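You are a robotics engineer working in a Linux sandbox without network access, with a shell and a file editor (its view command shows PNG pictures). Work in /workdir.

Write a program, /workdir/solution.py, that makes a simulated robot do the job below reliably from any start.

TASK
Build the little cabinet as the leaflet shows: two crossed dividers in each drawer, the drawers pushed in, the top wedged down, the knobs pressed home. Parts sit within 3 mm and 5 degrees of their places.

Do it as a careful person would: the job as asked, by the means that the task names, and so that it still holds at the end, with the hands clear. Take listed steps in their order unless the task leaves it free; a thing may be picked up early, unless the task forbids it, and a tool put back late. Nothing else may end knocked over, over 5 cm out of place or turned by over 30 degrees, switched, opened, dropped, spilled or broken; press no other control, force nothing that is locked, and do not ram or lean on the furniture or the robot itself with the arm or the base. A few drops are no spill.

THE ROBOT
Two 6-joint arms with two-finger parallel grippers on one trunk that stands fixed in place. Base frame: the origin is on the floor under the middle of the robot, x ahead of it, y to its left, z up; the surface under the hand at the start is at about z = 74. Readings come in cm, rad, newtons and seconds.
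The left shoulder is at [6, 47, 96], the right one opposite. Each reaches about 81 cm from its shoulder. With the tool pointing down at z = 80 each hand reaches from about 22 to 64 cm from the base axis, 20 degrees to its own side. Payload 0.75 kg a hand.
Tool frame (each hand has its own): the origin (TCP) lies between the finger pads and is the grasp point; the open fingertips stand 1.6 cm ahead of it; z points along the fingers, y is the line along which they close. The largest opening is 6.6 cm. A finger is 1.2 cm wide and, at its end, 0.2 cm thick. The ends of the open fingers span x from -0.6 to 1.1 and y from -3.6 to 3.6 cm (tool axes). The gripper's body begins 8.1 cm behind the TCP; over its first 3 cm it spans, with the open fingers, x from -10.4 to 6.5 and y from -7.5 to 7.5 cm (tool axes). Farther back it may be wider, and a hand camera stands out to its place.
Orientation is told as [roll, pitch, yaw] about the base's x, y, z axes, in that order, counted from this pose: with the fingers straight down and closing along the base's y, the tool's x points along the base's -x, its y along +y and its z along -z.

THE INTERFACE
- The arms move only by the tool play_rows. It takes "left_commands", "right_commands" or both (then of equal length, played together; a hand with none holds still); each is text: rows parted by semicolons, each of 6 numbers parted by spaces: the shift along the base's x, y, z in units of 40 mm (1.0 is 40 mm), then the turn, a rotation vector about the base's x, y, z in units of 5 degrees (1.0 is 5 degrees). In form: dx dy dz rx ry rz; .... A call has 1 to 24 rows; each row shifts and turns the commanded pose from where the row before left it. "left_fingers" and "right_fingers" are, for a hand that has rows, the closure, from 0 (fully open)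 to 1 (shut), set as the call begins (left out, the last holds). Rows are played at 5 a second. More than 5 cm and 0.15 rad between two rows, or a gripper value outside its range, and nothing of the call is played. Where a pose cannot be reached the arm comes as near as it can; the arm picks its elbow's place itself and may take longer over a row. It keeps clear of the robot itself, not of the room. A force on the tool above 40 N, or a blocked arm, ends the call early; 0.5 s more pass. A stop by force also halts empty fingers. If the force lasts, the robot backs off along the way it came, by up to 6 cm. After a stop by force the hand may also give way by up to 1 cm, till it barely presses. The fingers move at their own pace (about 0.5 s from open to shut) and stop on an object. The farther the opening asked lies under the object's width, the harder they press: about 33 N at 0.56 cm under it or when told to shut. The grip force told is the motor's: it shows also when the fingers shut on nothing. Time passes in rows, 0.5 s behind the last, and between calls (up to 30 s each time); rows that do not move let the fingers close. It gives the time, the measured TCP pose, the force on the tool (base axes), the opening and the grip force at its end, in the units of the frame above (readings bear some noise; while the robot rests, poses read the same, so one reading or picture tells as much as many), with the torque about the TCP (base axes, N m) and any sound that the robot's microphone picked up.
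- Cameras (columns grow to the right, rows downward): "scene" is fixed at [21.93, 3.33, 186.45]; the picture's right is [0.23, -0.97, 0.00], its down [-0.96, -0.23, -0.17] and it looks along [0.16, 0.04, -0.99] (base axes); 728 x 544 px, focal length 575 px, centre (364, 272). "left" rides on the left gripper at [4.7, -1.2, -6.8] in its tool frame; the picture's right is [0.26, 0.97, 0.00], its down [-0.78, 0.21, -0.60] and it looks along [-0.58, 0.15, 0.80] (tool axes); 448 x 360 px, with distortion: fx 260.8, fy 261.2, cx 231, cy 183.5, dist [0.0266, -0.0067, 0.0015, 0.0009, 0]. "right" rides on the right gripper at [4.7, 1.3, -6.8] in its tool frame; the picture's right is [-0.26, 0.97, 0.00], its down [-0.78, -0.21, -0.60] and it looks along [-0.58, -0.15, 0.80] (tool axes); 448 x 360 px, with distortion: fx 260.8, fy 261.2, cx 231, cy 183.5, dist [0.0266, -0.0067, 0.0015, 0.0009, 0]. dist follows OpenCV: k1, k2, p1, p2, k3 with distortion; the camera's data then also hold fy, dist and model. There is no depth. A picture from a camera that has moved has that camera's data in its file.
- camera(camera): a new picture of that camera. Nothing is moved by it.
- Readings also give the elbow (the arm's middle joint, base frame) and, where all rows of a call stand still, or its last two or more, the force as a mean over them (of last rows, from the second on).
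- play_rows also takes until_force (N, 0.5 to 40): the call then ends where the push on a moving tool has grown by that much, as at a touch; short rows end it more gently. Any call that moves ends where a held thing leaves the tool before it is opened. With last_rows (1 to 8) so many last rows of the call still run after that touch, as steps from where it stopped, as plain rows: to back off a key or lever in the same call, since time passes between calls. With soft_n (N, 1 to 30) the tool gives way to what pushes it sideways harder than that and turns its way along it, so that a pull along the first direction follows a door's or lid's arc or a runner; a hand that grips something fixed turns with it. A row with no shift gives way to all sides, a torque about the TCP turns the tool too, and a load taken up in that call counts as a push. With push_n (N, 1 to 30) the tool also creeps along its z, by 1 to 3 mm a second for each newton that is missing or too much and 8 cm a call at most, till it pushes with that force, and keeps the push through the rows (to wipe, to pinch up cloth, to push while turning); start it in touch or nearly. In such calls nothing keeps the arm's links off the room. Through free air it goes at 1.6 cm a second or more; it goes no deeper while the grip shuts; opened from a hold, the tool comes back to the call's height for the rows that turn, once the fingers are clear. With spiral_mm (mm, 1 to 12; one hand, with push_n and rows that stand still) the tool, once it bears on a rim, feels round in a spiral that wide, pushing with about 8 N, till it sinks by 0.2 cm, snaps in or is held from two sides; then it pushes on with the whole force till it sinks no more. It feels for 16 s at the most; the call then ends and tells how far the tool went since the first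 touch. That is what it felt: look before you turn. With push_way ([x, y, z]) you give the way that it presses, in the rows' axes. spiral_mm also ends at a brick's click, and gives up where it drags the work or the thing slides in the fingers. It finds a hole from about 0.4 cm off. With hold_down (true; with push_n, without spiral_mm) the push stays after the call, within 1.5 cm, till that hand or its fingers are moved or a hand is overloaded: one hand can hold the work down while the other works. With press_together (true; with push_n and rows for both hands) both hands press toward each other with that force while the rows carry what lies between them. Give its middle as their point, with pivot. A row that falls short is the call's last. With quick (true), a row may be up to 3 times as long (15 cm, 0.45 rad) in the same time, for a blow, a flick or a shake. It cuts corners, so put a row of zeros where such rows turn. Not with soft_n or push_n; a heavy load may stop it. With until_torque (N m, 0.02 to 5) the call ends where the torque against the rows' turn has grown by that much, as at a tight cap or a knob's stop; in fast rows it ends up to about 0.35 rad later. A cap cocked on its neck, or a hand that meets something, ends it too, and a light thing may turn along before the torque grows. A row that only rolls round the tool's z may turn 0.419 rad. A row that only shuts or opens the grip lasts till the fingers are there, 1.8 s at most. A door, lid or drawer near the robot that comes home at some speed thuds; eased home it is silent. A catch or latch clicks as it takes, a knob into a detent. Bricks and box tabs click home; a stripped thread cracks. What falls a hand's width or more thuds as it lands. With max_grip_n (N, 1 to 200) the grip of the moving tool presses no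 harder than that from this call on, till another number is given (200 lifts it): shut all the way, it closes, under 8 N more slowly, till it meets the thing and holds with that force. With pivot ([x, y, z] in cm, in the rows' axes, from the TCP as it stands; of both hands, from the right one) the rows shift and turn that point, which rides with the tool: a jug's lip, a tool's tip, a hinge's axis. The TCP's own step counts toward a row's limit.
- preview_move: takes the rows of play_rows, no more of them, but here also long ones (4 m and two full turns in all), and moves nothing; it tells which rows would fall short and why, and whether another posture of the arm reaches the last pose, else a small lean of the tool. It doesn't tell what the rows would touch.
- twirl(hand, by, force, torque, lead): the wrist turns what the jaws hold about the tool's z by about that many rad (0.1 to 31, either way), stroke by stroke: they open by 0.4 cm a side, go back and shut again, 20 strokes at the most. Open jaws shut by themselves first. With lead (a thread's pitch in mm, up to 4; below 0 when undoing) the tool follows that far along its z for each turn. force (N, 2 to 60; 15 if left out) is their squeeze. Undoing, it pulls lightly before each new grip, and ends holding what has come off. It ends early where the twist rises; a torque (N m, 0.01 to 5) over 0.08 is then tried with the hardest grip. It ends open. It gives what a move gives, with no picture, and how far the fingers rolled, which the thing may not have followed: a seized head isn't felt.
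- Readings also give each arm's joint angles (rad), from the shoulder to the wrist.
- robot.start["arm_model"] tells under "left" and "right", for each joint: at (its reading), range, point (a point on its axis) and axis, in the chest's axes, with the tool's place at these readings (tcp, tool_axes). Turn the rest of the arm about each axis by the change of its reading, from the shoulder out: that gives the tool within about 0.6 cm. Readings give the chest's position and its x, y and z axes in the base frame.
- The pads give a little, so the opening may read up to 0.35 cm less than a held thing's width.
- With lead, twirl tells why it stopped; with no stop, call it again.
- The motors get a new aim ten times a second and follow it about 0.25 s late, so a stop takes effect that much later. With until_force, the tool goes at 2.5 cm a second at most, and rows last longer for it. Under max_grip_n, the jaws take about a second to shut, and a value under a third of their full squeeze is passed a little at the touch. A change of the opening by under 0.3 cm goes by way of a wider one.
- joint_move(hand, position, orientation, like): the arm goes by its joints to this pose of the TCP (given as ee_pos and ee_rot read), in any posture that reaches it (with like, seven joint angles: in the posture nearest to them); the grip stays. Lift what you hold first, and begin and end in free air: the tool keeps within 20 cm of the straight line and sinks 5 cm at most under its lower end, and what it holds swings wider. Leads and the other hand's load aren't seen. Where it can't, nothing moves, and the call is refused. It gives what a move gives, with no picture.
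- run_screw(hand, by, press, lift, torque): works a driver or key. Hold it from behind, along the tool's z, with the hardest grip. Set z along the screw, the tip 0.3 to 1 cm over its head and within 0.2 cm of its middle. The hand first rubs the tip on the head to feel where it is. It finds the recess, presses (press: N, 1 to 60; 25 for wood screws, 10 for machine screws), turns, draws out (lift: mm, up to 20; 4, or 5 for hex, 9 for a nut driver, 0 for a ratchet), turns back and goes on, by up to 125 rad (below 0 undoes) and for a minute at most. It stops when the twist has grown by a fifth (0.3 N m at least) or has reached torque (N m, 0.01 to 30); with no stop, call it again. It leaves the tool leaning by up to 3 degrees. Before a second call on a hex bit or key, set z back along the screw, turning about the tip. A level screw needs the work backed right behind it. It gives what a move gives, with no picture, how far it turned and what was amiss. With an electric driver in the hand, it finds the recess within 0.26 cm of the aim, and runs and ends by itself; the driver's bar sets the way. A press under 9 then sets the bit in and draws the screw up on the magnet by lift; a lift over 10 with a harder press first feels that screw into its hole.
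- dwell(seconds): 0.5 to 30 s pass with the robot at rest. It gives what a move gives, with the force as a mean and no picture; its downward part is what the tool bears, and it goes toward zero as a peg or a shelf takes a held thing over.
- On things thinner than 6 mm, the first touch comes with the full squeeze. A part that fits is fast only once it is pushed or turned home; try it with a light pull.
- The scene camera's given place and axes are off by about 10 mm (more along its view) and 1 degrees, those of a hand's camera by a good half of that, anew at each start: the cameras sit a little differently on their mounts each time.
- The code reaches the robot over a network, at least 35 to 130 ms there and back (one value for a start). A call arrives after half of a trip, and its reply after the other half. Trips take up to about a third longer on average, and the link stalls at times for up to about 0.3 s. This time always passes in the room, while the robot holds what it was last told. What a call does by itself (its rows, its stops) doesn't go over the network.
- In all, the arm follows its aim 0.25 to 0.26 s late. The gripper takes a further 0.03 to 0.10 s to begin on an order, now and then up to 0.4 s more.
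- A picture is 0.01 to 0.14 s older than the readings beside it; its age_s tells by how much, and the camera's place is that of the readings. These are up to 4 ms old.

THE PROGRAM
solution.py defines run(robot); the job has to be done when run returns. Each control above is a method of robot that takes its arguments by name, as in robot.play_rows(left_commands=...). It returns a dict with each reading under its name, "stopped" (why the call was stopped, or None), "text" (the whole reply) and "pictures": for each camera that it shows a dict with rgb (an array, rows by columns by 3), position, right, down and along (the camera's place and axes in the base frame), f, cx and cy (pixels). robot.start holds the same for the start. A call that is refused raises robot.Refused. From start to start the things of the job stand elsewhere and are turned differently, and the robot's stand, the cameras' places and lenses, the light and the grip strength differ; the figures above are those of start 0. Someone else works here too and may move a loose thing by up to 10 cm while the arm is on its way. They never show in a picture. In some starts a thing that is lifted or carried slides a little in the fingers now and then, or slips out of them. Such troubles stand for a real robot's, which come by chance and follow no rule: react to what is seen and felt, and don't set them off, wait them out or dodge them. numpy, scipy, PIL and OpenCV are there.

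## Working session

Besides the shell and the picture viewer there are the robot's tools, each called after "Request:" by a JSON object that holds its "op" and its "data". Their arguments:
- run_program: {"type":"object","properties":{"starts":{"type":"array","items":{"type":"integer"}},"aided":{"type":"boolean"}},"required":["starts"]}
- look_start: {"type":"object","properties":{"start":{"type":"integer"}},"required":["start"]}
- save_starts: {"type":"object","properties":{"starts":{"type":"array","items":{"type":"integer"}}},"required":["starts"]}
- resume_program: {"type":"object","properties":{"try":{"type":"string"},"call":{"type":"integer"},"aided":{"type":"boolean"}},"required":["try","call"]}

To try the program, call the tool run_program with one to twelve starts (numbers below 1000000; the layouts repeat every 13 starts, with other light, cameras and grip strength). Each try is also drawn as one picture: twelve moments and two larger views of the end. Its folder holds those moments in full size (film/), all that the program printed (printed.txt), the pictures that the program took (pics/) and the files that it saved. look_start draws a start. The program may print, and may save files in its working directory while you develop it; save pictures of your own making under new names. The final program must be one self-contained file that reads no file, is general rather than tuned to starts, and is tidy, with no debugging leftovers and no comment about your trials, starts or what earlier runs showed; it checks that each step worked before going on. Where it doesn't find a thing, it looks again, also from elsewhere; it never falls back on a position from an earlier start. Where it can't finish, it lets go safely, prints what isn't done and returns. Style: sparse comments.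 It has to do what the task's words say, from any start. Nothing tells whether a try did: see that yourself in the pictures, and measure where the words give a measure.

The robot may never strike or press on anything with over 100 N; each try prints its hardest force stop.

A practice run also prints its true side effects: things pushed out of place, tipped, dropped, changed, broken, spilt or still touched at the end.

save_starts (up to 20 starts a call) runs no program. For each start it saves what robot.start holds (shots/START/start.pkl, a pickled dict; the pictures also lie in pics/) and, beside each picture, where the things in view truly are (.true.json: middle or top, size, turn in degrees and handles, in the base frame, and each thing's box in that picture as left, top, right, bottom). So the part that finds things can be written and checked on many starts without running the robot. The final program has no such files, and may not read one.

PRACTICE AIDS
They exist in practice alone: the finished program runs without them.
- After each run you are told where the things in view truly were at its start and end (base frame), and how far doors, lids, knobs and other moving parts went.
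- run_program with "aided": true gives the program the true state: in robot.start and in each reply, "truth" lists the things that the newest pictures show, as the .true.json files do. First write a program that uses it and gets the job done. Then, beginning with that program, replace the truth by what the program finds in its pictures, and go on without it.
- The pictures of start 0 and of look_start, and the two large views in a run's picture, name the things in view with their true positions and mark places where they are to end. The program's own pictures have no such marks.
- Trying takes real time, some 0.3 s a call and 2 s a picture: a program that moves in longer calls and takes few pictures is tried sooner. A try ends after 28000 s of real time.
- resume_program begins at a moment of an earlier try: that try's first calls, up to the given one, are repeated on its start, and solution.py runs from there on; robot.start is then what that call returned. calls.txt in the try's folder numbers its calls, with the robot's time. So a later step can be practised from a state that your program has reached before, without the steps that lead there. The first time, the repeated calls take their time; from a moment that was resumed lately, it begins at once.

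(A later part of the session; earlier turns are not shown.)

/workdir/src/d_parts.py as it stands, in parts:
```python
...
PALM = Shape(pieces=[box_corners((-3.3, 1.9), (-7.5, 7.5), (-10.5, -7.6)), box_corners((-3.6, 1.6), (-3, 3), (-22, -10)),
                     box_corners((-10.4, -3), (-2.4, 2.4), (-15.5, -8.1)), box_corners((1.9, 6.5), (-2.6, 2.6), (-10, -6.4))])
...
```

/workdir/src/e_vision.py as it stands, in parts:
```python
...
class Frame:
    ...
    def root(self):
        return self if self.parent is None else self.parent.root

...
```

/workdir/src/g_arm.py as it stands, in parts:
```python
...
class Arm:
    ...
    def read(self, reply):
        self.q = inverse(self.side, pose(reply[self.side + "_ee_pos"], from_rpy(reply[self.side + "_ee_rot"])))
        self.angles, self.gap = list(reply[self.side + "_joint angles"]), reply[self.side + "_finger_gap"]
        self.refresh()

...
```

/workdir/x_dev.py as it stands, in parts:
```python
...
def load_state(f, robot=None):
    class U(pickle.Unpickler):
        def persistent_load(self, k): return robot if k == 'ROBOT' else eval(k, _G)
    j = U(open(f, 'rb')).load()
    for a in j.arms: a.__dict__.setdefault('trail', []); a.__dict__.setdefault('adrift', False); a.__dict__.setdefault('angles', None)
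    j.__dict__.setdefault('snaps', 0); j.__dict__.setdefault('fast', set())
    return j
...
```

```bash
cd /workdir; cut -c1-230 runs/032_start2/log.txt | head -230; for n in 7 12 4 5 11 0; do tail -n 2 v/mock$n.txt | cut -c1-420; done
```

```text
  882 c569  ===== knob0
  882 c570   look 501S 0.1s 
  886 c572   look 502R 0.0s 
  886 c572   look 503R 0.0s 
  886 c572  GRASP knob right cost 3.12 lean 35 short 0.0 tip [-0.9   0.08 -0.3 ] z [ 0.82  0.15 -0.55] x [-0.57  0.21 -0.79]
  892 c574   look 504R 0.1s 
  896 c577    closed gap 2.01 grip 31.5 off mm [ 1.01  0.   -0.12]
  898 c579   look 505R 0.1s 
  898 c579     in hand mm [ 2.17  0.03 -1.42] deg [0.08 0.18 0.04] gap 2.01 knob TRUE-bel mm [ 2 -1  2]* z [76.5, 79.5]/[76.7 79.7] tilt 0
  921 c585   look 506R 0.2s drawer 0.86(0.8) left_sid 0.67(0.8) right_si 0.46(0.5) knob 0.97(0.5)
  921 c585     in hand mm [ 2.18  0.06 -1.42] deg [0.18 0.79 0.11] gap 2.01 knob TRUE-bel mm [ 4 -1  0]* z [76.6, 79.5]/[76.9 79.1] tilt 91
  923 c587   look 507R 0.1s right_si 0.46(0.1)
  929 c589   look 508L 0.2s knob 0.30(0.2)
  929 c589   look 509L 0.3s knob 0.76(1.9)
  935 c596   look 510LR 0.6s knob 0.82(1.6)
  935 c596     lag 0.84/1.1 beside [0.  0.4 1.3] deg [ 0.1 -2.3 -0.4] F [-3.7 -1.4  0.8] TRUE-bel mm [0 0 0] z [76.7, 79.7]/[77.1 79.3] tilt 92
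  935 c596  FACE top left cost 0.44 tip [-3.92  2.54  1.32] z [-0.   -0.26 -0.97] x [ 0.71  0.68 -0.18] strength 38
  941 c598   look 511L 0.3s wedge 0.60(3.0)
  946 c601  BEAR right strength 16.3
  947 c602     bear F [-5.2  1.4 -1.7] moved [0.04 0.02 0.08] other [ 7.4 -3.  25.3]
  947 c603         [('foot', [42.3, 6.8, 75.1]), ('edge', [42.1, -0.6, 91.1]), ('edge', [42.4, 13.9, 91.0]), ('knob', [35.8, 6.9, 78.2])]
  948 c604     bear F [-6.4  1.6 -1.9] moved [0.1  0.01 0.16] other [ 6.6 -3.7 24.2]
  948 c605         [('foot', [42.3, 6.8, 75.1]), ('edge', [42.1, -0.6, 91.1]), ('edge', [42.4, 13.9, 91.0]), ('knob', [35.8, 6.9, 78.3])]
  950 c606     bear F [-6.2 -1.6 -0.9] moved [ 0.16 -0.02  0.16] other [ 7.3 -3.4 25. ]
  950 c607         [('foot', [42.3, 6.8, 75.1]), ('edge', [42.1, -0.6, 91.1]), ('edge', [42.4, 13.9, 91.0]), ('knob', [35.9, 6.9, 78.3])]
  951 c608     bear F [-8.9  1.4 -1.9] moved [ 0.23 -0.03  0.14] other [ 6.4 -3.2 24.6]
  951 c609         [('foot', [42.3, 6.8, 75.1]), ('edge', [42.1, -0.6, 91.1]), ('edge', [42.4, 13.9, 91.0]), ('knob', [35.9, 6.9, 78.3])]
  952 c610     bear F [-10.2   1.7  -1.4] moved [ 0.26 -0.05  0.1 ] other [ 6.5 -3.4 24.9]
  952 c611         [('foot', [42.3, 6.8, 75.1]), ('edge', [42.1, -0.6, 91.1]), ('edge', [42.4, 13.9, 91.0]), ('knob', [36.0, 6.8, 78.2])]
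  954 c612     bear F [-11.9  -1.    0.2] moved [ 0.29 -0.06  0.04] other [ 7.2 -2.5 23.6]
  954 c613         [('foot', [42.3, 6.8, 75.1]), ('edge', [42.1, -0.6, 91.1]), ('edge', [42.4, 14.0, 91.0]), ('knob', [36.0, 6.8, 78.2])]
  955 c614     bear F [-12.9  -0.3   0.2] moved [ 0.34 -0.07  0.04] other [ 6.7 -3.5 24. ]
  955 c615         [('foot', [42.3, 6.8, 75.1]), ('edge', [42.1, -0.6, 91.1]), ('edge', [42.4, 14.0, 91.0]), ('knob', [36.0, 6.8, 78.2])]
  957 c616     bear F [ 0.4  1.6 -1. ] moved [ 0.34 -0.03  0.04] other [ 5.3 -1.7 25.3]
  957 c617         [('foot', [42.3, 6.8, 75.1]), ('edge', [42.1, -0.6, 91.1]), ('edge', [42.4, 14.0, 91.0]), ('knob', [36.0, 6.8, 78.2])]
  963 c622   look 512R 0.3s top 0.46(0.1) knob 0.48(0.8)
  963 c622   look 513R 0.2s top 0.45(0.0) knob 0.48(2.2)
  963 c622   look 514R 0.6s top 0.44(0.0) knob 0.98(4.9)
  963 c622  FACE knob left cost 1.59 tip [-2.28 -0.36 -0.18] z [ 0.71 -0.35 -0.61] x [-0.5  -0.86 -0.08] strength 23
  995 c628   look 515L 0.1s knob 0.83(1.1)
  995 c628  FACE top right cost 0.67 tip [-3.61 -2.85  1.25] z [ 0.13  0.22 -0.97] x [-0.87  0.5   0.  ] strength 29
 1002 c631   look 516R 0.2s 
 1011 c638  BEAR left strength 23.3
 1012 c639     bear F [-5.2 -0.7 -2.3] moved [ 0.03  0.02 -0.  ] other [ 7.   2.5 24.9]
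 1012 c640         [('foot', [42.3, 6.8, 75.1]), ('edge', [42.0, -0.6, 91.1]), ('edge', [42.2, 13.9, 91.1]), ('knob', [36.0, 6.9, 78.1])]
 1014 c641     bear F [-8.4  0.3 -1.3] moved [0.05 0.04 0.01] other [ 7.   3.3 25.4]
 1014 c642         [('foot', [42.3, 6.8, 75.1]), ('edge', [42.0, -0.7, 91.1]), ('edge', [42.3, 13.9, 91.1]), ('knob', [36.0, 6.9, 78.1])]
 1015 c643     bear F [-12.    0.8  -1.9] moved [ 0.1   0.1  -0.03] other [ 7.6  3.  25. ]
 1015 c644         [('foot', [42.3, 6.8, 75.1]), ('edge', [42.0, -0.7, 91.1]), ('edge', [42.3, 13.9, 91.1]), ('knob', [36.0, 6.9, 78.1])]
 1016 c645     bear F [-12.5   1.4  -0.6] moved [ 0.14 -0.05  0.07] other [ 7.   3.3 24.4]
 1016 c646         [('foot', [42.3, 6.8, 75.1]), ('edge', [42.0, -0.7, 91.1]), ('edge', [42.3, 13.9, 91.1]), ('knob', [36.0, 6.8, 78.2])]
 1018 c647     bear F [-15.7   2.6  -0.9] moved [0.17 0.01 0.08] other [ 7.1  4.1 25.2]
 1018 c648         [('foot', [42.3, 6.8, 75.1]), ('edge', [42.0, -0.7, 91.1]), ('edge', [42.3, 13.9, 91.1]), ('knob', [36.1, 6.9, 78.2])]
   !! 649 None ['heard: snap']
 1019 c649     bear F [-17.1   1.5   0.2] moved [0.59 0.27 0.11] other [ 8.4  3.6 23.4]
 1019 c650         [('foot', [42.3, 6.8, 75.1]), ('edge', [42.1, -0.7, 91.1]), ('edge', [42.4, 13.8, 91.1]), ('knob', [36.5, 7.0, 78.2])]
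 1020 c651     bear F [-2.1 -1.  -2.3] moved [0.52 0.14 0.1 ] other [ 7.8  2.3 24.8]
 1020 c652         [('foot', [42.3, 6.8, 75.1]), ('edge', [42.1, -0.7, 91.1]), ('edge', [42.4, 13.9, 91.1]), ('knob', [36.5, 6.9, 78.2])]
 1025 c655   look 517L 0.5s right_si 0.64(0.5) knob 0.30(0.3)
 1025 c655   look 518L 0.2s knob 0.94(1.5)
 1025 c655  ===== knob1
 1025 c656   look 519S 0.1s 
 1031 c658   look 520R 0.0s 
 1031 c658   look 521R 0.0s 
 1031 c658  GRASP knob right cost 2.59 lean 45 short 0.0 tip [-0.96  0.34 -0.19] z [ 0.71  0.61 -0.35] x [-0.71  0.61 -0.35]
 1040 c660   look 522R 0.0s 
 1046 c665    closed gap 2.06 grip 30.6 off mm [-1.09 -0.   -0.7 ]
 1048 c667   look 523R 0.1s 
 1048 c667     in hand mm [ 0.41  0.1  -1.95] deg [-0.02 -0.28 -0.07] gap 2.06 knob TRUE-bel mm [ 1 -1  0]* z [76.7, 79.7]/[76.8 79.8] tilt 2
 1094 c676   look 524R 0.6s top 0.49(0.2) long_div 0.38(0.1) knob 0.88(0.6)
 1094 c676     in hand mm [ 0.54  0.13 -2.16] deg [-0.06  0.59 -0.15] gap 2.06 knob TRUE-bel mm [ 4 -1 -1]* z [81.5, 84.6]/[82.  84.2] tilt 91
 1096 c678   look 525R 0.3s top 0.26(0.1) long_div 0.17(0.1)
 1101 c680   look 526L 0.2s knob 0.39(0.1)
 1101 c680   look 527L 0.3s knob 0.85(1.9)
 1107 c687   look 528LR 0.6s drawer 0.77(0.7) drawer 0.73(0.8) drawer 0.60(0.6) top 0.72(0.7) foot 0.73(0.7) left_sid 0.69(0.7) right_si 0.63(0.6) long_div 0.78(0.8) wedge 0.79(0.7) knob 0.73(0.6) knob 0.75(1.3)
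 1107 c687     lag 0.83/1.1 beside [0.  0.7 1. ] deg [ 0.1 -1.6 -2.3] F [-3.7  3.  -3.9] TRUE-bel mm [0 0 0] z [81.2, 84.4]/[81.7 83.9] tilt 92
 1107 c687  FACE top left cost 0.46 tip [-3.7   2.53  1.33] z [-0.   -0.26 -0.97] x [ 0.    0.97 -0.26] strength 38
 1114 c689   look 529L 0.2s wedge 0.42(0.1)
 1118 c692  BEAR right strength 15.9
 1120 c693     bear F [-6.3 -1.  -0.7] moved [0.01 0.   0.03] other [ 5.9 -1.8 25.4]
 1120 c694         [('foot', [42.3, 6.8, 75.1]), ('edge', [42.4, 14.0, 91.0]), ('knob', [36.5, 6.9, 78.2]), ('knob', [35.8, 7.0, 82.9])]
 1121 c695     bear F [-6.4 -1.  -0.6] moved [ 0.04 -0.02  0.02] other [ 6.4 -2.4 24.7]
 1121 c696         [('foot', [42.3, 6.8, 75.1]), ('edge', [42.4, 14.0, 91.0]), ('knob', [36.5, 6.9, 78.2]), ('knob', [35.8, 7.0, 83.0])]
 1122 c697     bear F [-7.2 -1.2 -2.1] moved [ 0.06 -0.03  0.03] other [ 5.3 -1.7 24.3]
 1122 c698         [('foot', [42.3, 6.8, 75.1]), ('edge', [42.4, 14.0, 91.0]), ('knob', [36.5, 6.9, 78.2]), ('knob', [35.9, 7.0, 83.0])]
 1124 c699     bear F [-8.6 -0.4 -2.1] moved [ 0.16 -0.07  0.04] other [ 6.2 -3.  24.8]
 1124 c700         [('foot', [42.3, 6.8, 75.1]), ('edge', [42.4, 14.0, 91.0]), ('knob', [36.5, 6.9, 78.2]), ('knob', [36.0, 6.9, 83.0])]
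 1125 c701     bear F [-10.9  -1.5  -1.8] moved [ 0.17 -0.07  0.05] other [ 5.7 -2.1 23.6]
 1125 c702         [('foot', [42.3, 6.8, 75.1]), ('edge', [42.4, 14.0, 91.0]), ('knob', [36.5, 6.9, 78.2]), ('knob', [36.0, 6.9, 83.0])]
 1127 c703     bear F [-11.9  -0.2  -0.9] moved [ 0.27 -0.12  0.02] other [ 6.2 -1.9 23.8]
 1127 c704         [('foot', [42.3, 6.8, 75.1]), ('edge', [42.4, 14.1, 91.0]), ('knob', [36.5, 6.9, 78.2]), ('knob', [36.1, 6.9, 82.9])]
 1128 c705     bear F [-14.7  -1.3  -1.3] moved [ 0.29 -0.13 -0.  ] other [ 6.4 -1.7 25.1]
 1128 c706         [('foot', [42.3, 6.8, 75.1]), ('edge', [42.4, 14.1, 91.0]), ('knob', [36.5, 6.9, 78.2]), ('knob', [36.1, 6.9, 82.9])]
 1130 c707     bear F [-1.1  0.5  0.1] moved [ 0.28 -0.07  0.02] other [ 4.8 -0.9 25. ]
 1130 c708         [('foot', [42.3, 6.8, 75.1]), ('edge', [42.4, 14.1, 91.0]), ('knob', [36.5, 6.9, 78.2]), ('knob', [36.1, 6.9, 82.9])]
 1135 c713   look 530R 0.3s top 0.45(0.1) knob 0.45(2.0)
 1135 c713   look 531R 0.3s top 0.46(0.0)
 1135 c713  FACE knob left cost 1.10 tip [-2.19  0.22 -0.41] z [ 0.87  0.   -0.5 ] x [-0.35  0.71 -0.61] strength 24
 1163 c719   look 532L 0.6s drawer 0.47(0.1) top 0.19(0.1)
 1163 c719  FACE top right cost 0.68 tip [-3.61 -2.85  1.25] z [ 0.13  0.22 -0.97] x [ 0.87 -0.5   0.  ] strength 29
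 1172 c722   look 533R 0.3s wedge 0.33(0.2)
 1182 c730  BEAR left strength 23.4
 1183 c731     bear F [-4.9  0.7 -1.2] moved [ 0.02 -0.04  0.05] other [ 4.7  1.5 24. ]
 1183 c732         [('foot', [42.3, 6.8, 75.1]), ('edge', [42.2, -0.6, 91.0]), ('edge', [42.4, 14.1, 91.0]), ('knob', [36.5, 6.9, 78.2]), ('knob', [36.1, 6.8, 82.7])]
 1184 c733     bear F [-6.4  1.2 -1.4] moved [ 0.05 -0.01  0.05] other [ 5.4  1.2 24.1]
 1184 c734         [('foot', [42.3, 6.8, 75.1]), ('edge', [42.2, -0.6, 91.0]), ('edge', [42.4, 14.1, 91.0]), ('knob', [36.5, 6.9, 78.2]), ('knob', [36.1, 6.8, 82.7])]
 1186 c735     bear F [-10.4   2.1  -1.2] moved [0.07 0.   0.05] other [ 6.   1.6 23.1]
 1186 c736         [('foot', [42.3, 6.8, 75.1]), ('edge', [42.2, -0.6, 91.0]), ('edge', [42.4, 14.1, 91.0]), ('knob', [36.5, 6.9, 78.2]), ('knob', [36.1, 6.8, 82.7])]
 1187 c737     bear F [-13.1   1.6  -0.4] moved [ 0.1  -0.01  0.08] other [ 4.3  2.3 23.8]
 1187 c738         [('foot', [42.3, 6.8, 75.1]), ('edge', [42.2, -0.6, 91.0]), ('edge', [42.5, 14.1, 91.0]), ('knob', [36.5, 6.9, 78.2]), ('knob', [36.1, 6.8, 82.7])]
 1188 c739     bear F [-16.1   0.    0.7] moved [ 0.16 -0.16  0.19] other [ 5.3  0.9 23.5]
 1188 c740         [('foot', [42.3, 6.8, 75.1]), ('edge', [42.2, -0.6, 91.0]), ('edge', [42.5, 14.1, 91.0]), ('knob', [36.5, 6.9, 78.2]), ('knob', [36.2, 6.7, 82.8])]
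 1190 c741     bear F [-17.4  -0.5   0.2] moved [ 0.19 -0.16  0.2 ] other [ 6.1  1.5 24.2]
 1190 c742         [('foot', [42.3, 6.8, 75.1]), ('edge', [42.2, -0.6, 91.0]), ('edge', [42.5, 14.1, 91.0]), ('knob', [36.5, 6.9, 78.2]), ('knob', [36.2, 6.7, 82.8])]
   !! 743 None ['heard: snap']
 1191 c743     bear F [-11.8   0.2  -0.6] moved [2.08 1.21 0.28] other [ 8.1  2.8 20.8]
 1191 c744         [('foot', [43.7, 6.1, 75.1]), ('edge', [42.3, -1.2, 91.0]), ('edge', [45.1, 13.2, 91.0]), ('knob', [38.0, 7.2, 78.2]), ('knob', [38.1, 7.3, 82.8])]
 1192 c745     bear F [-1.7  0.8 -0.9] moved [2.04 1.18 0.26] other [ 5.6  2.4 24.4]
 1192 c746         [('foot', [43.7, 6.1, 75.1]), ('edge', [42.2, -1.2, 91.0]), ('edge', [45.1, 13.2, 91.0]), ('knob', [38.0, 7.2, 78.2]), ('knob', [38.1, 7.3, 82.8])]
 1197 c749   look 534L 0.3s drawer 0.37(0.0) drawer 0.47(0.0) drawer 0.18(0.0) top 0.09(0.0) foot 0.26(0.0) left_sid 0.46(0.0) right_si 0.35(0.0) long_div 0.40(0.0) knob 0.15(0.0)
 1197 c750   look 535S 0.2s drawer 0.52(0.6) drawer 0.51(0.6) top 0.34(0.6) foot 0.44(0.6) left_sid 0.32(0.6) right_si 0.47(0.6) wedge 0.35(0.6)
 1197 c750   look 536L 0.3s drawer 0.31(0.0) drawer 0.47(0.0) drawer 0.24(0.0) top 0.18(0.0) foot 0.18(0.0) left_sid 0.45(0.0) right_si 0.23(0.0) long_div 0.35(0.0) knob 0.12(0.0)
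 1197 c750  ===== knob2
 1197 c751   look 537S 0.1s drawer 0.47(0.2) top 0.34(0.2) foot 0.44(0.2) left_sid 0.36(0.2) wedge 0.30(0.2)
 1203 c753   look 538R 0.1s 
 1203 c753   look 539R 0.0s 
 1203 c753  GRASP knob right cost 2.05 lean 45 short 0.0 tip [-0.96  0.   -0.39] z [ 0.71  0.   -0.71] x [ 0.71 -0.    0.71]
 1212 c755   look 540R 0.1s top 0.30(0.3) left_sid 0.05(0.1) back 0.11(0.2) divider_ 0.48(0.0) block 0.44(0.0)
 1218 c760    closed gap 2.05 grip 31.8 off mm [-0.05 -0.    1.85]
 1219 c762   look 541R 0.1s block 0.49(0.0) knob 0.59(0.8)
 1219 c762     in hand mm [-0.11  0.28 -2.31] deg [-0.28 -3.03  0.39] gap 2.05 knob TRUE-bel mm [ 1  0 -2]* z [76.6, 79.6]/[76.7 79.7] tilt 0
 1237 c767   look 542R 0.4s drawer 0.36(0.0) drawer 0.35(0.0) drawer 0.26(0.0) top 0.20(0.0) foot 0.29(0.0) left_sid 0.16(0.0) right_si 0.23(0.0)
 1237 c767     in hand mm [ 0.19  0.44 -2.8 ] deg [-0.27 -3.58  0.46] gap 2.05 knob TRUE-bel mm [ 3  0 -4]* z [85.5, 88.3]/[86.2 88.4] tilt 93
 1240 c769   look 543R 0.2s drawer 0.40(0.0) drawer 0.27(0.0) drawer 0.32(0.0) top 0.21(0.0) foot 0.31(0.0) left_sid 0.15(0.0) right_si 0.42(0.0)
 1240 c769   look 544R 0.4s drawer 0.28(0.0) drawer 0.38(0.0) top 0.20(0.0) foot 0.36(0.0) left_sid 0.13(0.0) right_si 0.50(0.0)
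 1240 c769   look 545R 0.5s drawer 0.49(0.0) drawer 0.35(0.0) top 0.17(0.0) foot 0.39(0.0) left_sid 0.13(0.0) right_si 0.44(0.0)
 1246 c771   look 546L 0.8s drawer 0.49(0.0) top 0.31(0.0) foot 0.15(0.0) left_sid 0.34(0.0) wedge 0.46(0.0) knob 0.46(0.0) knob 0.32(0.0) knob 0.25(0.0)
 1246 c772   look 547S 0.5s drawer 0.61(7.4) top 0.38(0.2) foot 0.44(0.2) left_sid 0.42(0.2) right_si 0.42(0.2) wedge 0.40(0.2) wedge 0.42(0.2)
 1246 c772   look 548L 0.3s drawer 0.48(0.0) top 0.31(0.0) foot 0.17(0.0) left_sid 0.34(0.0) wedge 0.45(0.0) knob 0.43(0.0) knob 0.36(0.0) knob 0.24(0.0)
 1246 c772   look 549L 0.4s drawer 0.46(0.0) top 0.31(0.0) foot 0.16(0.0) left_sid 0.33(0.0) wedge 0.46(0.0) knob 0.43(0.0) knob 0.36(0.0) knob 0.64(3.8)
 1254 c779   look 550LR 1.0s drawer 0.47(0.0) drawer 0.35(0.0) drawer 0.40(0.0) top 0.31(0.0) foot 0.23(0.0) left_sid 0.29(0.0) wedge 0.22(0.0) knob 0.25(0.0) knob 0.39(0.0) knob 0.46(1.8)
 1254 c780   look 551S 0.2s drawer 0.48(0.2) top 0.36(0.2) foot 0.47(0.2) left_sid 0.36(0.1) right_si 0.40(0.2) wedge 0.43(0.1) wedge 0.44(0.2)
 1254 c780   look 552LR 0.6s drawer 0.47(0.0) drawer 0.40(0.0) drawer 0.38(0.0) top 0.30(0.0) foot 0.22(0.0) left_sid 0.32(0.0) right_si 0.46(0.0) wedge 0.22(0.0) knob 0.18(0.0) knob 0.31(0.0)
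 1254 c780     lag -0.02/1.1 beside [ 0.  -3.9  3.1] deg [-0.   0.2 -0.6] F [-1.2  1.8 -1.7] TRUE-bel mm [-12   7  -1] z [86.5, 89.2]/[86.8 89. ] tilt 92
 1254 c780  FACE top left cost 1.06 tip [-4.07  2.79  1.45] z [-0.43 -0.25 -0.87] x [ 0.75  0.43 -0.5 ] strength 41
 1263 c782   look 553L 0.3s top 0.00(0.0) left_sid 0.00(0.0) right_si 0.00(0.0) wedge 0.00(0.0) wedge 0.00(0.0)
 1263 c782   look 554L 0.5s top 0.00(0.0) left_sid 0.00(0.0) right_si 0.00(0.0) wedge 0.00(0.0)
 1263 c782   look 555L 0.5s top 0.00(0.0) left_sid 0.00(0.0) right_si 0.00(0.0) wedge 0.00(0.0) wedge 0.00(0.0)
 1263 c782     lag 0.08/1.1 beside [ 0.  -3.7  3.3] deg [-0.   0.4 -0.7] F [-1.1  1.6 -0.7] TRUE-bel mm [-10   6  -1] z [86.5, 89.3]/[86.8 89.1] tilt 92
 1266 c783  RECOVER False the top is not where it was [0.02, 2.05]
 1274 c786   look 556S 0.7s drawer 0.50(0.2) drawer 0.50(0.2) top 0.83(33.6) foot 0.44(0.2) left_sid 0.44(0.2) right_si 0.39(0.1) wedge 0.42(0.2) wedge 0.46(0.1)
 1276 c788   look 557R 0.7s drawer 0.45(0.0) drawer 0.30(0.0) drawer 0.48(0.0) foot 0.36(0.0) left_sid 0.15(0.0) right_si 0.40(0.0) knob 0.22(0.0)
 1276 c788     in hand SLID mm [-1.11  0.44 -1.6 ] deg [-0.37 -5.55  0.55] gap 2.05 knob TRUE-bel mm [ 4  1 -3]* z [86.4, 89.0]/[87.  89.2] tilt 90
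 1279 c790   look 558R 0.7s drawer 0.50(0.0) drawer 0.33(0.0) foot 0.38(0.0) left_sid 0.08(0.0) right_si 0.43(0.0)
 1284 c792   look 559L 0.8s drawer 0.46(0.0) foot 0.19(0.0) left_sid 0.32(0.0) wedge 0.43(0.0) knob 0.37(0.0) knob 0.32(0.0) knob 0.22(0.0)
 1284 c793   look 560S 0.1s top 0.83(0.9) foot 0.43(0.2) left_sid 0.47(0.2) right_si 0.42(0.1) wedge 0.42(0.2) wedge 0.49(0.1)
 1284 c793   look 561L 1.1s drawer 0.45(0.0) drawer 0.49(0.0) foot 0.18(0.0) left_sid 0.31(0.0) wedge 0.38(0.0) knob 0.37(0.0) knob 0.34(0.0) knob 0.24(0.0)
 1284 c793   look 562L 0.8s drawer 0.45(0.0) foot 0.20(0.0) left_sid 0.32(0.0) wedge 0.43(0.0) knob 0.36(0.0) knob 0.33(0.0) knob 0.66(2.8)
 1292 c799   look 563LR 1.7s drawer 0.49(0.0) drawer 0.46(0.0) foot 0.19(0.0) left_sid 0.27(0.0) right_si 0.46(0.0) wedge 0.33(0.0) knob 0.25(0.0) knob 0.26(0.0)
 1292 c800   look 564S 0.3s drawer 0.47(0.1) drawer 0.68(0.7) foot 0.47(0.1) left_sid 0.45(0.1) right_si 0.42(0.1) wedge 0.47(0.1) wedge 0.49(0.1)
 1292 c800   look 565LR 1.3s drawer 0.48(0.0) drawer 0.34(0.0) foot 0.19(0.0) left_sid 0.26(0.0) right_si 0.44(0.0) wedge 0.38(0.0) knob 0.26(0.0) knob 0.28(0.0)
 1292 c800     lag -0.04/1.1 beside [ 0.  -4.2  0.2] deg [-0.3  0.6 -0.4] F [-1.   3.4  0.2] TRUE-bel mm [-11   9  -2] z [86.3, 88.9]/[86.7 88.9] tilt 91
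 1292 c800  FACE top left cost 0.61 tip [-3.79  2.85  1.25] z [-0.13 -0.22 -0.97] x [-0.87  0.5   0.  ] strength 40
 1304 c803   look 566L 0.9s drawer 0.25(0.0) drawer 0.43(0.0) foot 0.19(0.0) left_sid 0.09(0.0) right_si 0.36(0.0) wedge 0.07(0.0) knob 0.07(0.0) knob 0.37(0.0)
 1304 c804   look 567S 0.1s foot 0.48(0.1) right_si 0.37(0.0) wedge 0.49(0.0)
 1304 c804   look 568L 0.6s drawer 0.23(0.0) drawer 0.45(0.0) foot 0.18(0.0) left_sid 0.08(0.0) right_si 0.36(0.0) wedge 0.07(0.0) knob 0.07(0.0) knob 0.35(0.0)
 1310 c807  BEAR right strength 15.5
 1312 c808     bear F [-5.   0.2 -0.8] moved [ 0.02  0.02 -0.02] other [ 7.2 -3.7 21.6]
 1312 c809         [('foot', [43.7, 6.1, 75.1]), ('edge', [42.3, -1.1, 91.0]), ('edge', [45.1, 13.3, 91.0]), ('knob', [37.0, 6.8, 87.5]), ('knob', [38.0, 7.2, 78.2]), ('knob', [38.1, 7.3, 82.8])]
 1313 c810     bear F [-4.7  3.9 -0.3] moved [ 0.02 -0.    0.  ] other [ 7.3 -3.7 22.2]
 1313 c811         [('foot', [43.7, 6.1, 75.1]), ('edge', [42.3, -1.1, 91.0]), ('edge', [45.1, 13.3, 91.0]), ('knob', [37.0, 6.8, 87.5]), ('knob', [38.0, 7.2, 78.2]), ('knob', [38.1, 7.3, 82.8])]
 1314 c812     bear F [-7.7 -2.2 -0.7] moved [0.03 0.   0.02] other [ 7.8 -2.3 21.5]
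 1314 c813         [('foot', [43.7, 6.1, 75.1]), ('edge', [42.3, -1.1, 91.0]), ('edge', [45.1, 13.3, 91.0]), ('knob', [37.0, 6.8, 87.6]), ('knob', [38.0, 7.2, 78.2]), ('knob', [38.1, 7.3, 82.8])]
 1316 c814     bear F [-8.3  3.7 -0.9] moved [0.04 0.03 0.04] other [ 7.3 -3.2 21.6]
 1316 c815         [('foot', [43.7, 6.1, 75.1]), ('edge', [42.3, -1.1, 91.0]), ('edge', [45.1, 13.3, 91.0]), ('knob', [37.0, 6.9, 87.6]), ('knob', [38.0, 7.2, 78.2]), ('knob', [38.1, 7.3, 82.8])]
 1317 c816     bear F [-9.1  8.2 -0.3] moved [ 0.08  0.08 -0.06] other [ 7.2 -2.9 22.9]
 1317 c817         [('foot', [43.7, 6.1, 75.1]), ('edge', [42.3, -1.1, 91.0]), ('edge', [45.1, 13.3, 91.0]), ('knob', [37.0, 6.9, 87.5]), ('knob', [38.0, 7.2, 78.2]), ('knob', [38.1, 7.3, 82.8])]
 1319 c818     bear F [-11.6   3.8  -1.5] moved [ 0.09  0.06 -0.05] other [ 7.2 -4.  22.3]
 1319 c819         [('foot', [43.7, 6.1, 75.1]), ('edge', [42.3, -1.1, 91.0]), ('edge', [45.1, 13.3, 91.0]), ('knob', [37.0, 6.9, 87.5]), ('knob', [38.0, 7.2, 78.2]), ('knob', [38.1, 7.3, 82.8])]
 1320 c820     bear F [-14.3  -5.2  -2.3] moved [0.14 0.04 0.2 ] other [ 7.  -3.8 21.9]
 1320 c821         [('foot', [43.7, 6.1, 75.1]), ('edge', [42.3, -1.1, 91.0]), ('edge', [45.1, 13.3, 91.0]), ('knob', [37.0, 6.9, 87.7]), ('knob', [38.0, 7.2, 78.2]), ('knob', [38.1, 7.3, 82.8])]
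 1322 c822     bear F [ 1.2  4.7 -1. ] moved [ 0.   -0.21 -0.42] other [ 5.1 -2.7 22.5]
 1322 c823         [('foot', [43.7, 6.1, 75.1]), ('edge', [42.3, -1.1, 91.1]), ('edge', [45.1, 13.3, 91.0]), ('knob', [36.9, 6.6, 87.1]), ('knob', [38.0, 7.2, 78.2]), ('knob', [38.1, 7.3, 82.8])]
   !! 826 None ['heard: thud, thud']
 1328 c828   look 569R 0.9s drawer 0.48(0.0) drawer 0.43(0.0) drawer 0.39(0.0) foot 0.14(0.0) left_sid 0.11(0.0) right_si 0.26(0.0) knob 0.22(0.0) knob 0.35(0.0) knob 0.42(0.0)
 1328 c829   look 570S 0.2s drawer 0.48(0.0) drawer 0.42(0.0) foot 0.46(0.0) left_sid 0.48(0.0) right_si 0.34(0.0)
 1328 c829   look 571R 0.4s drawer 0.41(0.0) drawer 0.37(0.0) foot 0.14(0.0) left_sid 0.10(0.0) right_si 0.24(0.0) knob 0.22(0.0) knob 0.35(0.0) knob 0.42(0.0)
 1328 c829   look 572R 0.8s drawer 0.40(0.0) drawer 0.39(0.0) foot 0.14(0.0) left_sid 0.11(0.0) right_si 0.25(0.0) knob 0.23(0.0) knob 0.35(0.0) knob 0.39(0.0)
 1328 c829   look 573R 0.7s drawer 0.48(0.0) drawer 0.43(0.0) drawer 0.39(0.0) foot 0.14(0.0) left_sid 0.11(0.0) right_si 0.25(0.0) knob 0.22(0.0) knob 0.34(0.0) knob 0.42(0.0)
 1328 c829  RECOVER True the knob is not where it was [0.02, 3.22]
 1344 c833   look 574S 0.5s drawer 0.47(0.0) foot 0.39(0.0) left_sid 0.43(0.0) right_si 0.39(0.0) wedge 0.38(0.0) wedge 0.48(0.0)
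 1344 c834   look 575S 0.4s drawer 0.49(0.0) foot 0.37(0.0) left_sid 0.43(0.0) right_si 0.37(0.0) wedge 0.38(0.0) wedge 0.45(0.0)
 1344 c834  FACE knob left cost 0.83 tip [-2.04  0.   -0.16] z [ 0.87  0.   -0.5 ] x [-0.  1. -0.] strength 24
 1355 c837   look 576L 0.7s drawer 0.00(0.0) drawer 0.00(0.0) drawer 0.00(0.0) top 0.00(0.0) foot 0.00(0.0) right_si 0.00(0.0) wedge 0.00(0.0) knob 0.00(0.0) knob 0.00(0.0) knob 0.00(0.0)
 1355 c838   look 577S 0.5s drawer 0.44(0.1) foot 0.40(0.1) left_sid 0.43(0.1) right_si 0.36(0.0) wedge 0.37(0.1) knob 0.55(2.0)
 1355 c838   look 578L 0.7s drawer 0.00(0.0) drawer 0.00(0.0) drawer 0.00(0.0) top 0.00(0.0) foot 0.00(0.0) right_si 0.00(0.0) wedge 0.00(0.0) knob 0.00(0.0) knob 0.00(0.0) knob 0.00(0.0)
 1355 c838   look 579L 0.6s drawer 0.00(0.0) drawer 0.00(0.0) drawer 0.00(0.0) top 0.00(0.0) foot 0.00(0.0) right_si 0.00(0.0) wedge 0.00(0.0) knob 0.00(0.0) knob 0.00(0.0) knob 0.00(0.0)
 1355 c838   look 580L 0.7s drawer 0.00(0.0) drawer 0.00(0.0) drawer 0.00(0.0) top 0.00(0.0) foot 0.00(0.0) right_si 0.00(0.0) wedge 0.00(0.0) knob 0.00(0.0) knob 0.00(0.0) knob 0.00(0.0)
 1355 c838  RECOVER False the knob is not where it was [0.02, 3.22]
 1367 c841   look 581S 0.4s drawer 0.45(0.0) foot 0.37(0.0) left_sid 0.43(0.0) right_si 0.40(0.0) wedge 0.41(0.0)
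 1367 c842   look 582S 0.4s drawer 0.48(0.0) foot 0.36(0.0) left_sid 0.42(0.0) right_si 0.38(0.0) wedge 0.37(0.0)
 1367 c842  FACE knob left cost 0.84 tip [-2.04  0.   -0.16] z [ 0.87  0.   -0.5 ] x [-0.  1. -0.] strength 24
 1378 c845   look 583L 0.7s drawer 0.00(0.0) drawer 0.00(0.0) drawer 0.00(0.0) top 0.00(0.0) foot 0.00(0.0) right_si 0.00(0.0) wedge 0.00(0.0) knob 0.00(0.0) knob 0.00(0.0) knob 0.00(0.0)
 1378 c846   look 584S 0.8s drawer 0.47(0.0) foot 0.44(0.0) left_sid 0.44(0.0) right_si 0.37(0.0) wedge 0.39(0.0) knob 0.74(1.2)
 1378 c846   look 585L 0.5s drawer 0.00(0.0) drawer 0.00(0.0) drawer 0.00(0.0) top 0.00(0.0) foot 0.00(0.0) right_si 0.00(0.0) wedge 0.00(0.0) knob 0.00(0.0) knob 0.00(0.0) knob 0.00(0.0)
 1378 c846   look 586L 0.6s drawer 0.00(0.0) drawer 0.00(0.0) drawer 0.00(0.0) top 0.00(0.0) foot 0.00(0.0) right_si 0.00(0.0) wedge 0.00(0.0) knob 0.00(0.0) knob 0.00(0.0) knob 0.00(0.0)
 1378 c846   look 587L 0.7s drawer 0.00(0.0) drawer 0.00(0.0) drawer 0.00(0.0) top 0.00(0.0) foot 0.00(0.0) right_si 0.00(0.0) wedge 0.00(0.0) knob 0.00(0.0) knob 0.00(0.0) knob 0.00(0.0)
 1378 c846  RECOVER True the knob is not where it was [0.02, 3.22]
 1390 c849   look 588S 0.4s drawer 0.48(0.0) foot 0.36(0.0) left_sid 0.42(0.0) right_si 0.40(0.0) wedge 0.41(0.0) wedge 0.48(0.0)
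 1390 c850   look 589S 0.3s drawer 0.45(0.0) foot 0.36(0.0) left_sid 0.43(0.0) right_si 0.38(0.0) wedge 0.41(0.0) wedge 0.46(0.0)
 1390 c850  FACE knob left cost 0.86 tip [-2.04  0.   -0.16] z [ 0.87  0.   -0.5 ] x [-0.  1. -0.] strength 24
 1401 c853   look 590L 0.8s drawer 0.00(0.0) drawer 0.00(0.0) drawer 0.00(0.0) top 0.00(0.0) foot 0.00(0.0) right_si 0.00(0.0) wedge 0.00(0.0) knob 0.00(0.0) knob 0.00(0.0) knob 0.00(0.0)
 1401 c854   look 591S 0.5s drawer 0.45(0.0) drawer 0.49(0.0) foot 0.43(0.0) left_sid 0.43(0.0) right_si 0.39(0.0) wedge 0.38(0.0)
 1401 c854   look 592L 0.7s drawer 0.00(0.0) drawer 0.00(0.0) drawer 0.00(0.0) top 0.00(0.0) foot 0.00(0.0) right_si 0.00(0.0) wedge 0.00(0.0) knob 0.00(0.0) knob 0.00(0.0) knob 0.00(0.0)
 1401 c854   look 593L 0.7s drawer 0.00(0.0) drawer 0.00(0.0) drawer 0.00(0.0) top 0.00(0.0) foot 0.00(0.0) right_si 0.00(0.0) wedge 0.00(0.0) knob 0.00(0.0) knob 0.00(0.0) knob 0.00(0.0)
 1401 c854   look 594L 0.7s drawer 0.00(0.0) drawer 0.00(0.0) drawer 0.00(0.0) top 0.00(0.0) foot 0.00(0.0) right_si 0.00(0.0) wedge 0.00(0.0) knob 0.00(0.0) knob 0.00(0.0) knob 0.00(0.0)
 1401 c854  RECOVER False the knob is not where it was [0.02, 3.22]
Traceback (most recent call last):
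  File "solution.py", line 2476, in step
    r = f(*a) if name == 'begin' else self.attempt(f, *a); print(name, '%.0f' % (self.t - t), end='; '); self.checkpoint(name); return True
                                      ~~~~~~~~~~~~^^^^^^^
  File "solution.py", line 2082, in attempt
    self.recover(count % 2 == 0)
    ~~~~~~~~~~~~^^^^^^^^^^^^^^^^
  File "solution.py", line 2468, in recover
    if self.nrec > self.maxrec: raise RuntimeError('too many')
                                ^^^^^^^^^^^^^^^^^^^^^^^^^^^^^^
RuntimeError: too many

   knob2 cpu 12.3 sim 78
7 site [44.  3.] -10 sim 886 cpu 74 foot:l1.3 lefts:r1.3 right:r0.6 back:r2.4 longd:l0.7 short:l0.7 longd:l0.8 short:l0.8 drawe:l0.9 longd:l1.4 drawe:l0.9 short:l1.6 drawe:l2.9 pushd:l1.0 drawe:l1.5 pushd:l0.7 drawe:l0.8 top:r0.7 wedge:r3.2 wedge:l1.6 wedge:r1.6 knob:r2.9 pusht:l0.5 F:r16.7 pushk:l1.1 pusht:r0.6 F:l25.4 knob:r2.6 pusht:l1.6 F:r15.3 pushk:l0.8 pusht:r0.6 F:l25.4 knob:r2.0 pusht:l0.6 F:r16.4 pushk:l0.8
  !! wedge1 the left arm finds no free way
12 site [42. 12.] -10 sim 554 cpu 52 foot:l1.4 lefts:l2.4 right:r1.0 back:r2.3 back:l0.6 longd:l0.8 short:l0.8 longd:l0.8 short:l0.8 drawe:l0.8 longd:l1.8 short:l1.3 drawe:l2.9 pushd:l2.0 drawe:l1.5 pushd:l0.8 drawe:l0.6 top:r1.9 wedge:r2.7 wedge:l1.7
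  !! wedge-1 no grip brings the wedge to its place
4 site [42.  8.] 0 sim 559 cpu 56 foot:l1.2 lefts:l1.8 right:r0.6 back:r2.2 back:l0.7 longd:l0.8 short:l0.8 longd:l0.8 short:l0.8 longd:l1.0 short:l0.9 drawe:l2.9 pushd:l2.0 drawe:l1.6 pushd:l0.9 drawe:l0.5 top:r0.9 wedge:r2.7 wedge:l1.6
  !! wedge1 no grip brings the wedge to its place
5 site [42.  8.] 0 sim 530 cpu 48 wedge:l4.3 foot:l1.2 lefts:l1.8 right:r0.6 back:r2.2 back:l0.7 longd:l0.8 short:l0.8 longd:l0.8 short:l0.8 longd:l1.0 short:l0.9 drawe:l2.9 pushd:l2.0 drawe:l1.6 pushd:l0.8 drawe:l0.5 top:r1.0
   knob2 cpu 5.9 sim 83
11 site [44. 12.] 0 sim 883 cpu 72 wedge:l2.0 foot:l1.2 lefts:l1.2 right:r0.9 back:r2.2 back:l0.6 longd:l0.8 short:l0.8 longd:l0.8 short:l0.8 longd:l1.0 short:l0.9 drawe:l2.9 pushd:l0.8 drawe:l1.6 pushd:l0.8 drawe:l0.5 top:l0.9 wedge:l1.8 wedge:r2.4 wedge:l3.5 pushw:r1.4 knob:r3.6 pusht:l0.4 F:r14.3 pushk:l1.1 pusht:r2.2 F:l26.7 knob:r3.0 pusht:l0.5 F:r14.1 pushk:l0.8 pusht:r2.2 F:l26.7 knob:r2.7 pusht:l0.6 F:r13.8 p
  !! knob2 no grip brings the knob to its place
0 site [45.  8.] -10 sim 763 cpu 278 foot:l1.5 lefts:l1.8 right:r0.7 back:r2.0 back:l2.0 longd:l0.8 short:l0.8 longd:l0.8 short:l0.8 longd:l0.9 short:l0.9 drawe:l2.9 pushd:l1.0 drawe:l1.5 pushd:l0.8 drawe:l0.5 top:l0.9 wedge:r2.0 wedge:l1.6 wedge:r1.6 knob:r3.6 pusht:l0.5 F:r14.3 pushk:l0.8 pusht:r1.6 F:l29.5 knob:r3.1 pusht:l0.5 F:r14.0 pushk:l0.8 pusht:r1.7 F:l29.5
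```

View /workdir/runs/032_start2/film.png

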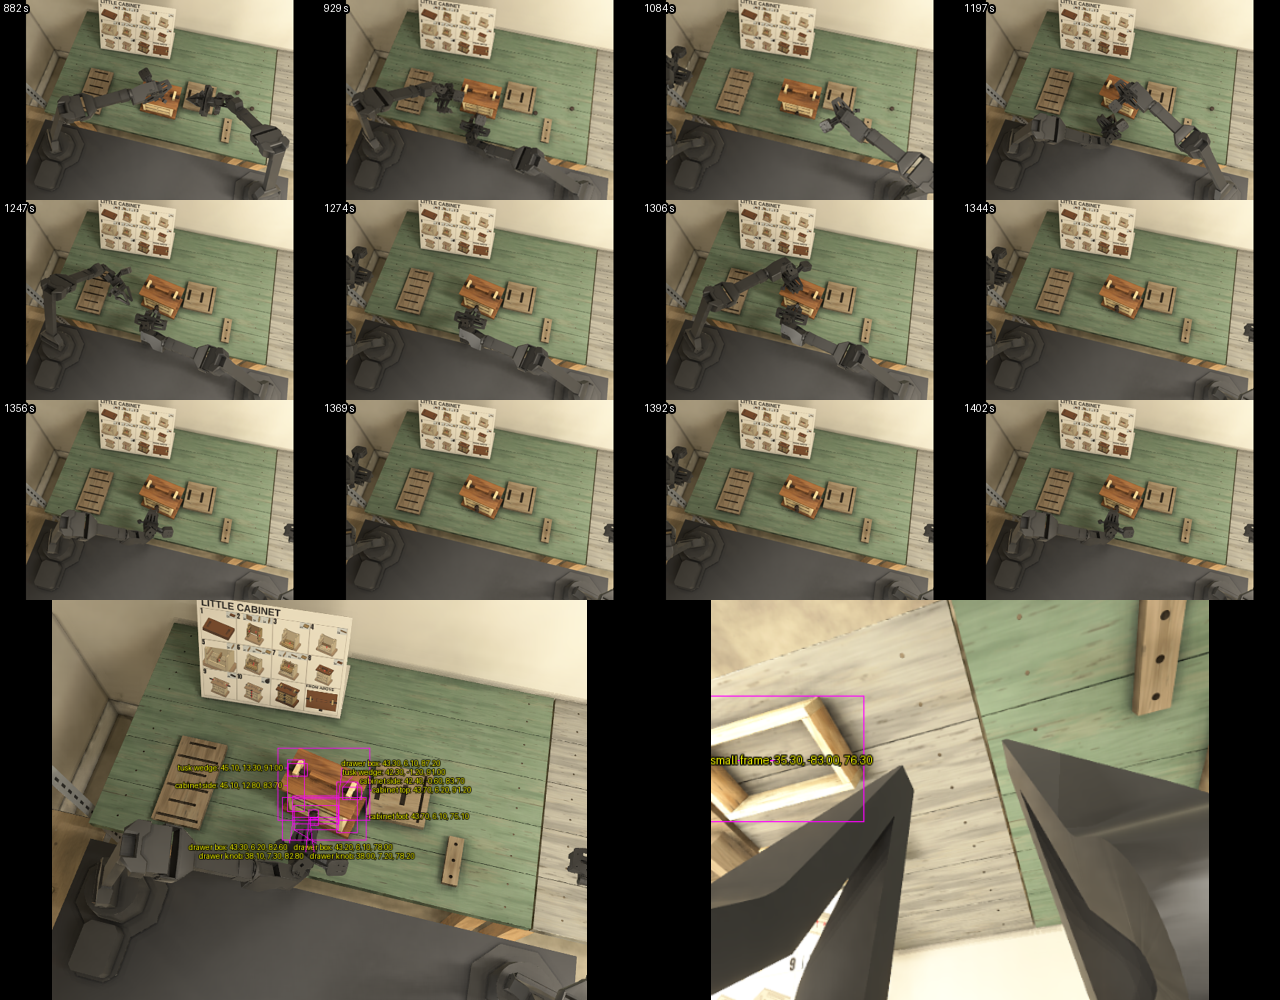

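```bash
cd /workdir; cat > t20.py <<'E'
exec(open('/workdir/dev.py').read())
import collections
for d in sys.argv[1:]:
    S=collections.defaultdict(list)
    for f in sorted(glob.glob(d+'/k*.pkl')):
        j=load_state(f);n=int(f[-7:-4])
        if j.table is None: continue
        fit=j.fit(j.views)
        P=collections.defaultdict(lambda:np.zeros(2))
        for t,(s,c) in fit.support.items():
            if t.root.shape is not PALM: P[t.root]+=(s*c,c)
        sc=j.views[0].frame is j.scene_camera
        for r,(a,c) in P.items():
            if c>=8: S[(sc,r.name)].append((a/c,int(c),n))
    print(d)
    for k in sorted(S):
        v=np.array(S[k]);lo=v[np.argsort(v[:,0])][:6]
        print('  ','S' if k[0] else 'H',k[1],len(v),'pct',np.percentile(v[:,0],(5,25,50)).round(2),'low',' '.join('%.2f/%d@%d'%tuple(x) for x in lo))
        if '032' in d and k[1]=='foot': print(' '.join('%d:%.2f'%(n,s) for s,c,n in v))
E
python3 t20.py runs/032_start2 & python3 t20.py runs/017_start2 runs/017_start8; wait
```

```text
runs/032_start2
   H block 24 pct [0.51 0.7  0.75] low 0.43/57@540 0.49/54@541 0.62/84@520 0.64/36@523 0.64/63@522 0.68/84@521
   H divider rack 1 pct [0.48 0.48 0.48] low 0.48/14@540
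   H foot 63 pct [0.29 0.37 0.48] low 0.17/257@553 0.25/242@554 0.28/421@542 0.29/404@543 0.31/409@544 0.31/75@540
506:0.73 507:0.70 508:0.71 509:0.70 510:0.71 511:0.80 512:0.72 513:0.72 514:0.74 515:0.79 516:0.68 517:0.78 518:0.81 524:0.68 525:0.67 526:0.71 527:0.72 528:0.71 529:0.65 530:0.71 531:0.72 532:0.71 533:0.68 534:0.35 536:0.32 540:0.31 542:0.28 543:0.29 544:0.31 545:0.37 546:0.38 548:0.37 549:0.38 550:0.35 552:0.33 553:0.17 554:0.25 555:0.35 557:0.36 558:0.47 559:0.48 561:0.46 562:0.47 563:0.44 565:0.44 566:0.45 568:0.44 569:0.41 571:0.37 572:0.37 573:0.38 576:0.47 578:0.48 579:0.48 580:0.48 583:0.47 585:0.50 586:0.48 587:0.49 590:0.45 592:0.48 593:0.48 594:0.48
   H knob 6 pct [0.63 0.63 0.67] low 0.62/39@540 0.63/28@522 0.65/36@521 0.69/36@503 0.70/34@539 0.84/27@504
   H panel rack 21 pct [0.59 0.75 0.84] low 0.35/10@557 0.59/17@569 0.65/50@532 0.72/38@536 0.75/29@512 0.75/43@534
   S block 19 pct [0.81 0.81 0.82] low 0.80/59@547 0.81/59@501 0.81/59@551 0.81/59@556 0.81/59@567 0.81/59@564
   S divider rack 20 pct [0.81 0.85 0.86] low 0.72/94@519 0.81/66@547 0.84/108@535 0.84/108@556 0.85/108@537 0.85/66@551
   S foot 20 pct [0.4  0.59 0.6 ] low 0.40/199@535 0.40/286@551 0.40/198@537 0.43/354@547 0.59/410@589 0.59/414@581
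501:0.83 519:0.82 535:0.40 537:0.40 547:0.43 551:0.40 556:0.63 560:0.63 564:0.63 567:0.63 570:0.63 574:0.60 575:0.59 577:0.61 581:0.59 582:0.59 584:0.63 588:0.59 589:0.59 591:0.62
   S panel rack 20 pct [0.91 0.92 0.93] low 0.91/77@581 0.91/77@575 0.91/77@588 0.91/77@589 0.92/77@582 0.92/49@501
runs/017_start2
   H block 19 pct [0.5  0.58 0.63] low 0.47/39@4 0.50/61@99 0.55/13@126 0.56/23@121 0.57/13@125 0.59/55@27
   H divider rack 52 pct [0.51 0.61 0.77] low 0.03/12@80 0.28/19@79 0.48/43@48 0.53/34@61 0.54/21@84 0.54/12@11
   H drawer 125 pct [0.57 0.7  0.77] low 0.08/12@75 0.11/9@66 0.38/11@78 0.48/17@15 0.49/18@20 0.55/38@62
   H foot 61 pct [0.55 0.69 0.77] low 0.47/17@66 0.51/27@59 0.54/11@53 0.55/502@42 0.57/68@4 0.60/252@100
   H panel rack 30 pct [0.66 0.76 0.83] low 0.62/43@122 0.64/32@24 0.69/32@23 0.70/169@8 0.72/601@6 0.73/49@121
   H top 30 pct [0.75 0.84 0.88] low 0.73/215@32 0.74/172@30 0.75/168@29 0.75/179@31 0.77/261@121 0.82/112@8
   S block 21 pct [0.78 0.79 0.79] low 0.45/8@26 0.78/29@33 0.79/47@44 0.79/50@76 0.79/50@92 0.79/50@85
   S divider rack 21 pct [0.82 0.84 0.86] low 0.80/75@102 0.82/108@51 0.82/108@112 0.83/70@92 0.84/79@81 0.84/79@82
   S drawer 56 pct [0.88 0.9  0.91] low 0.87/82@82 0.87/82@81 0.87/32@18 0.88/106@85 0.89/119@26 0.89/79@18
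   S foot 21 pct [0.82 0.83 0.83] low 0.82/330@102 0.82/292@67 0.82/289@58 0.83/292@74 0.83/293@85 0.83/286@51
   S panel rack 21 pct [0.87 0.89 0.91] low 0.87/285@18 0.87/286@12 0.87/286@13 0.89/88@26 0.89/52@120 0.89/40@33
   S top 21 pct [0.9  0.91 0.91] low 0.90/161@12 0.90/161@18 0.90/161@13 0.90/145@112 0.90/160@58 0.91/160@65
runs/017_start8
   H block 22 pct [0.54 0.58 0.64] low 0.52/10@55 0.54/28@28 0.55/28@5 0.55/11@52 0.57/11@59 0.58/24@24
   H divider rack 53 pct [0.4  0.59 0.68] low 0.32/33@76 0.34/24@72 0.36/24@73 0.43/45@71 0.49/51@127 0.50/60@70
   H drawer 185 pct [0.45 0.67 0.77] low 0.06/14@97 0.19/223@84 0.21/288@85 0.25/9@104 0.27/19@98 0.28/12@101
   H foot 70 pct [0.06 0.39 0.71] low 0.00/9@52 0.03/26@130 0.05/30@79 0.05/27@133 0.07/10@124 0.09/15@119
   H panel rack 28 pct [0.63 0.78 0.84] low 0.60/8@111 0.61/9@101 0.67/8@107 0.68/8@113 0.71/8@104 0.75/165@5
   H top 33 pct [0.79 0.85 0.9 ] low 0.71/8@97 0.77/95@35 0.81/8@98 0.81/40@65 0.82/60@29 0.82/8@62
   S block 38 pct [0.94 0.94 0.94] low 0.92/27@26 0.94/42@34 0.94/53@42 0.94/53@53 0.94/53@54 0.94/53@13
   S divider rack 38 pct [0.78 0.8  0.83] low 0.78/148@116 0.78/151@105 0.78/131@26 0.78/153@103 0.78/148@117 0.78/155@99
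   S drawer 114 pct [0.64 0.82 0.88] low 0.49/26@87 0.49/26@86 0.58/27@82 0.58/27@83 0.61/31@128 0.63/31@129
   S foot 38 pct [0.88 0.9  0.91] low 0.86/197@42 0.88/210@34 0.88/257@53 0.88/257@54 0.90/270@78 0.90/270@81
   S panel rack 38 pct [0.76 0.77 0.79] low 0.76/77@87 0.76/77@86 0.76/77@88 0.76/77@80 0.76/77@81 0.76/77@78
   S top 38 pct [0.84 0.84 0.84] low 0.83/143@54 0.84/141@26 0.84/143@77 0.84/143@99 0.84/143@53 0.84/143@13
```

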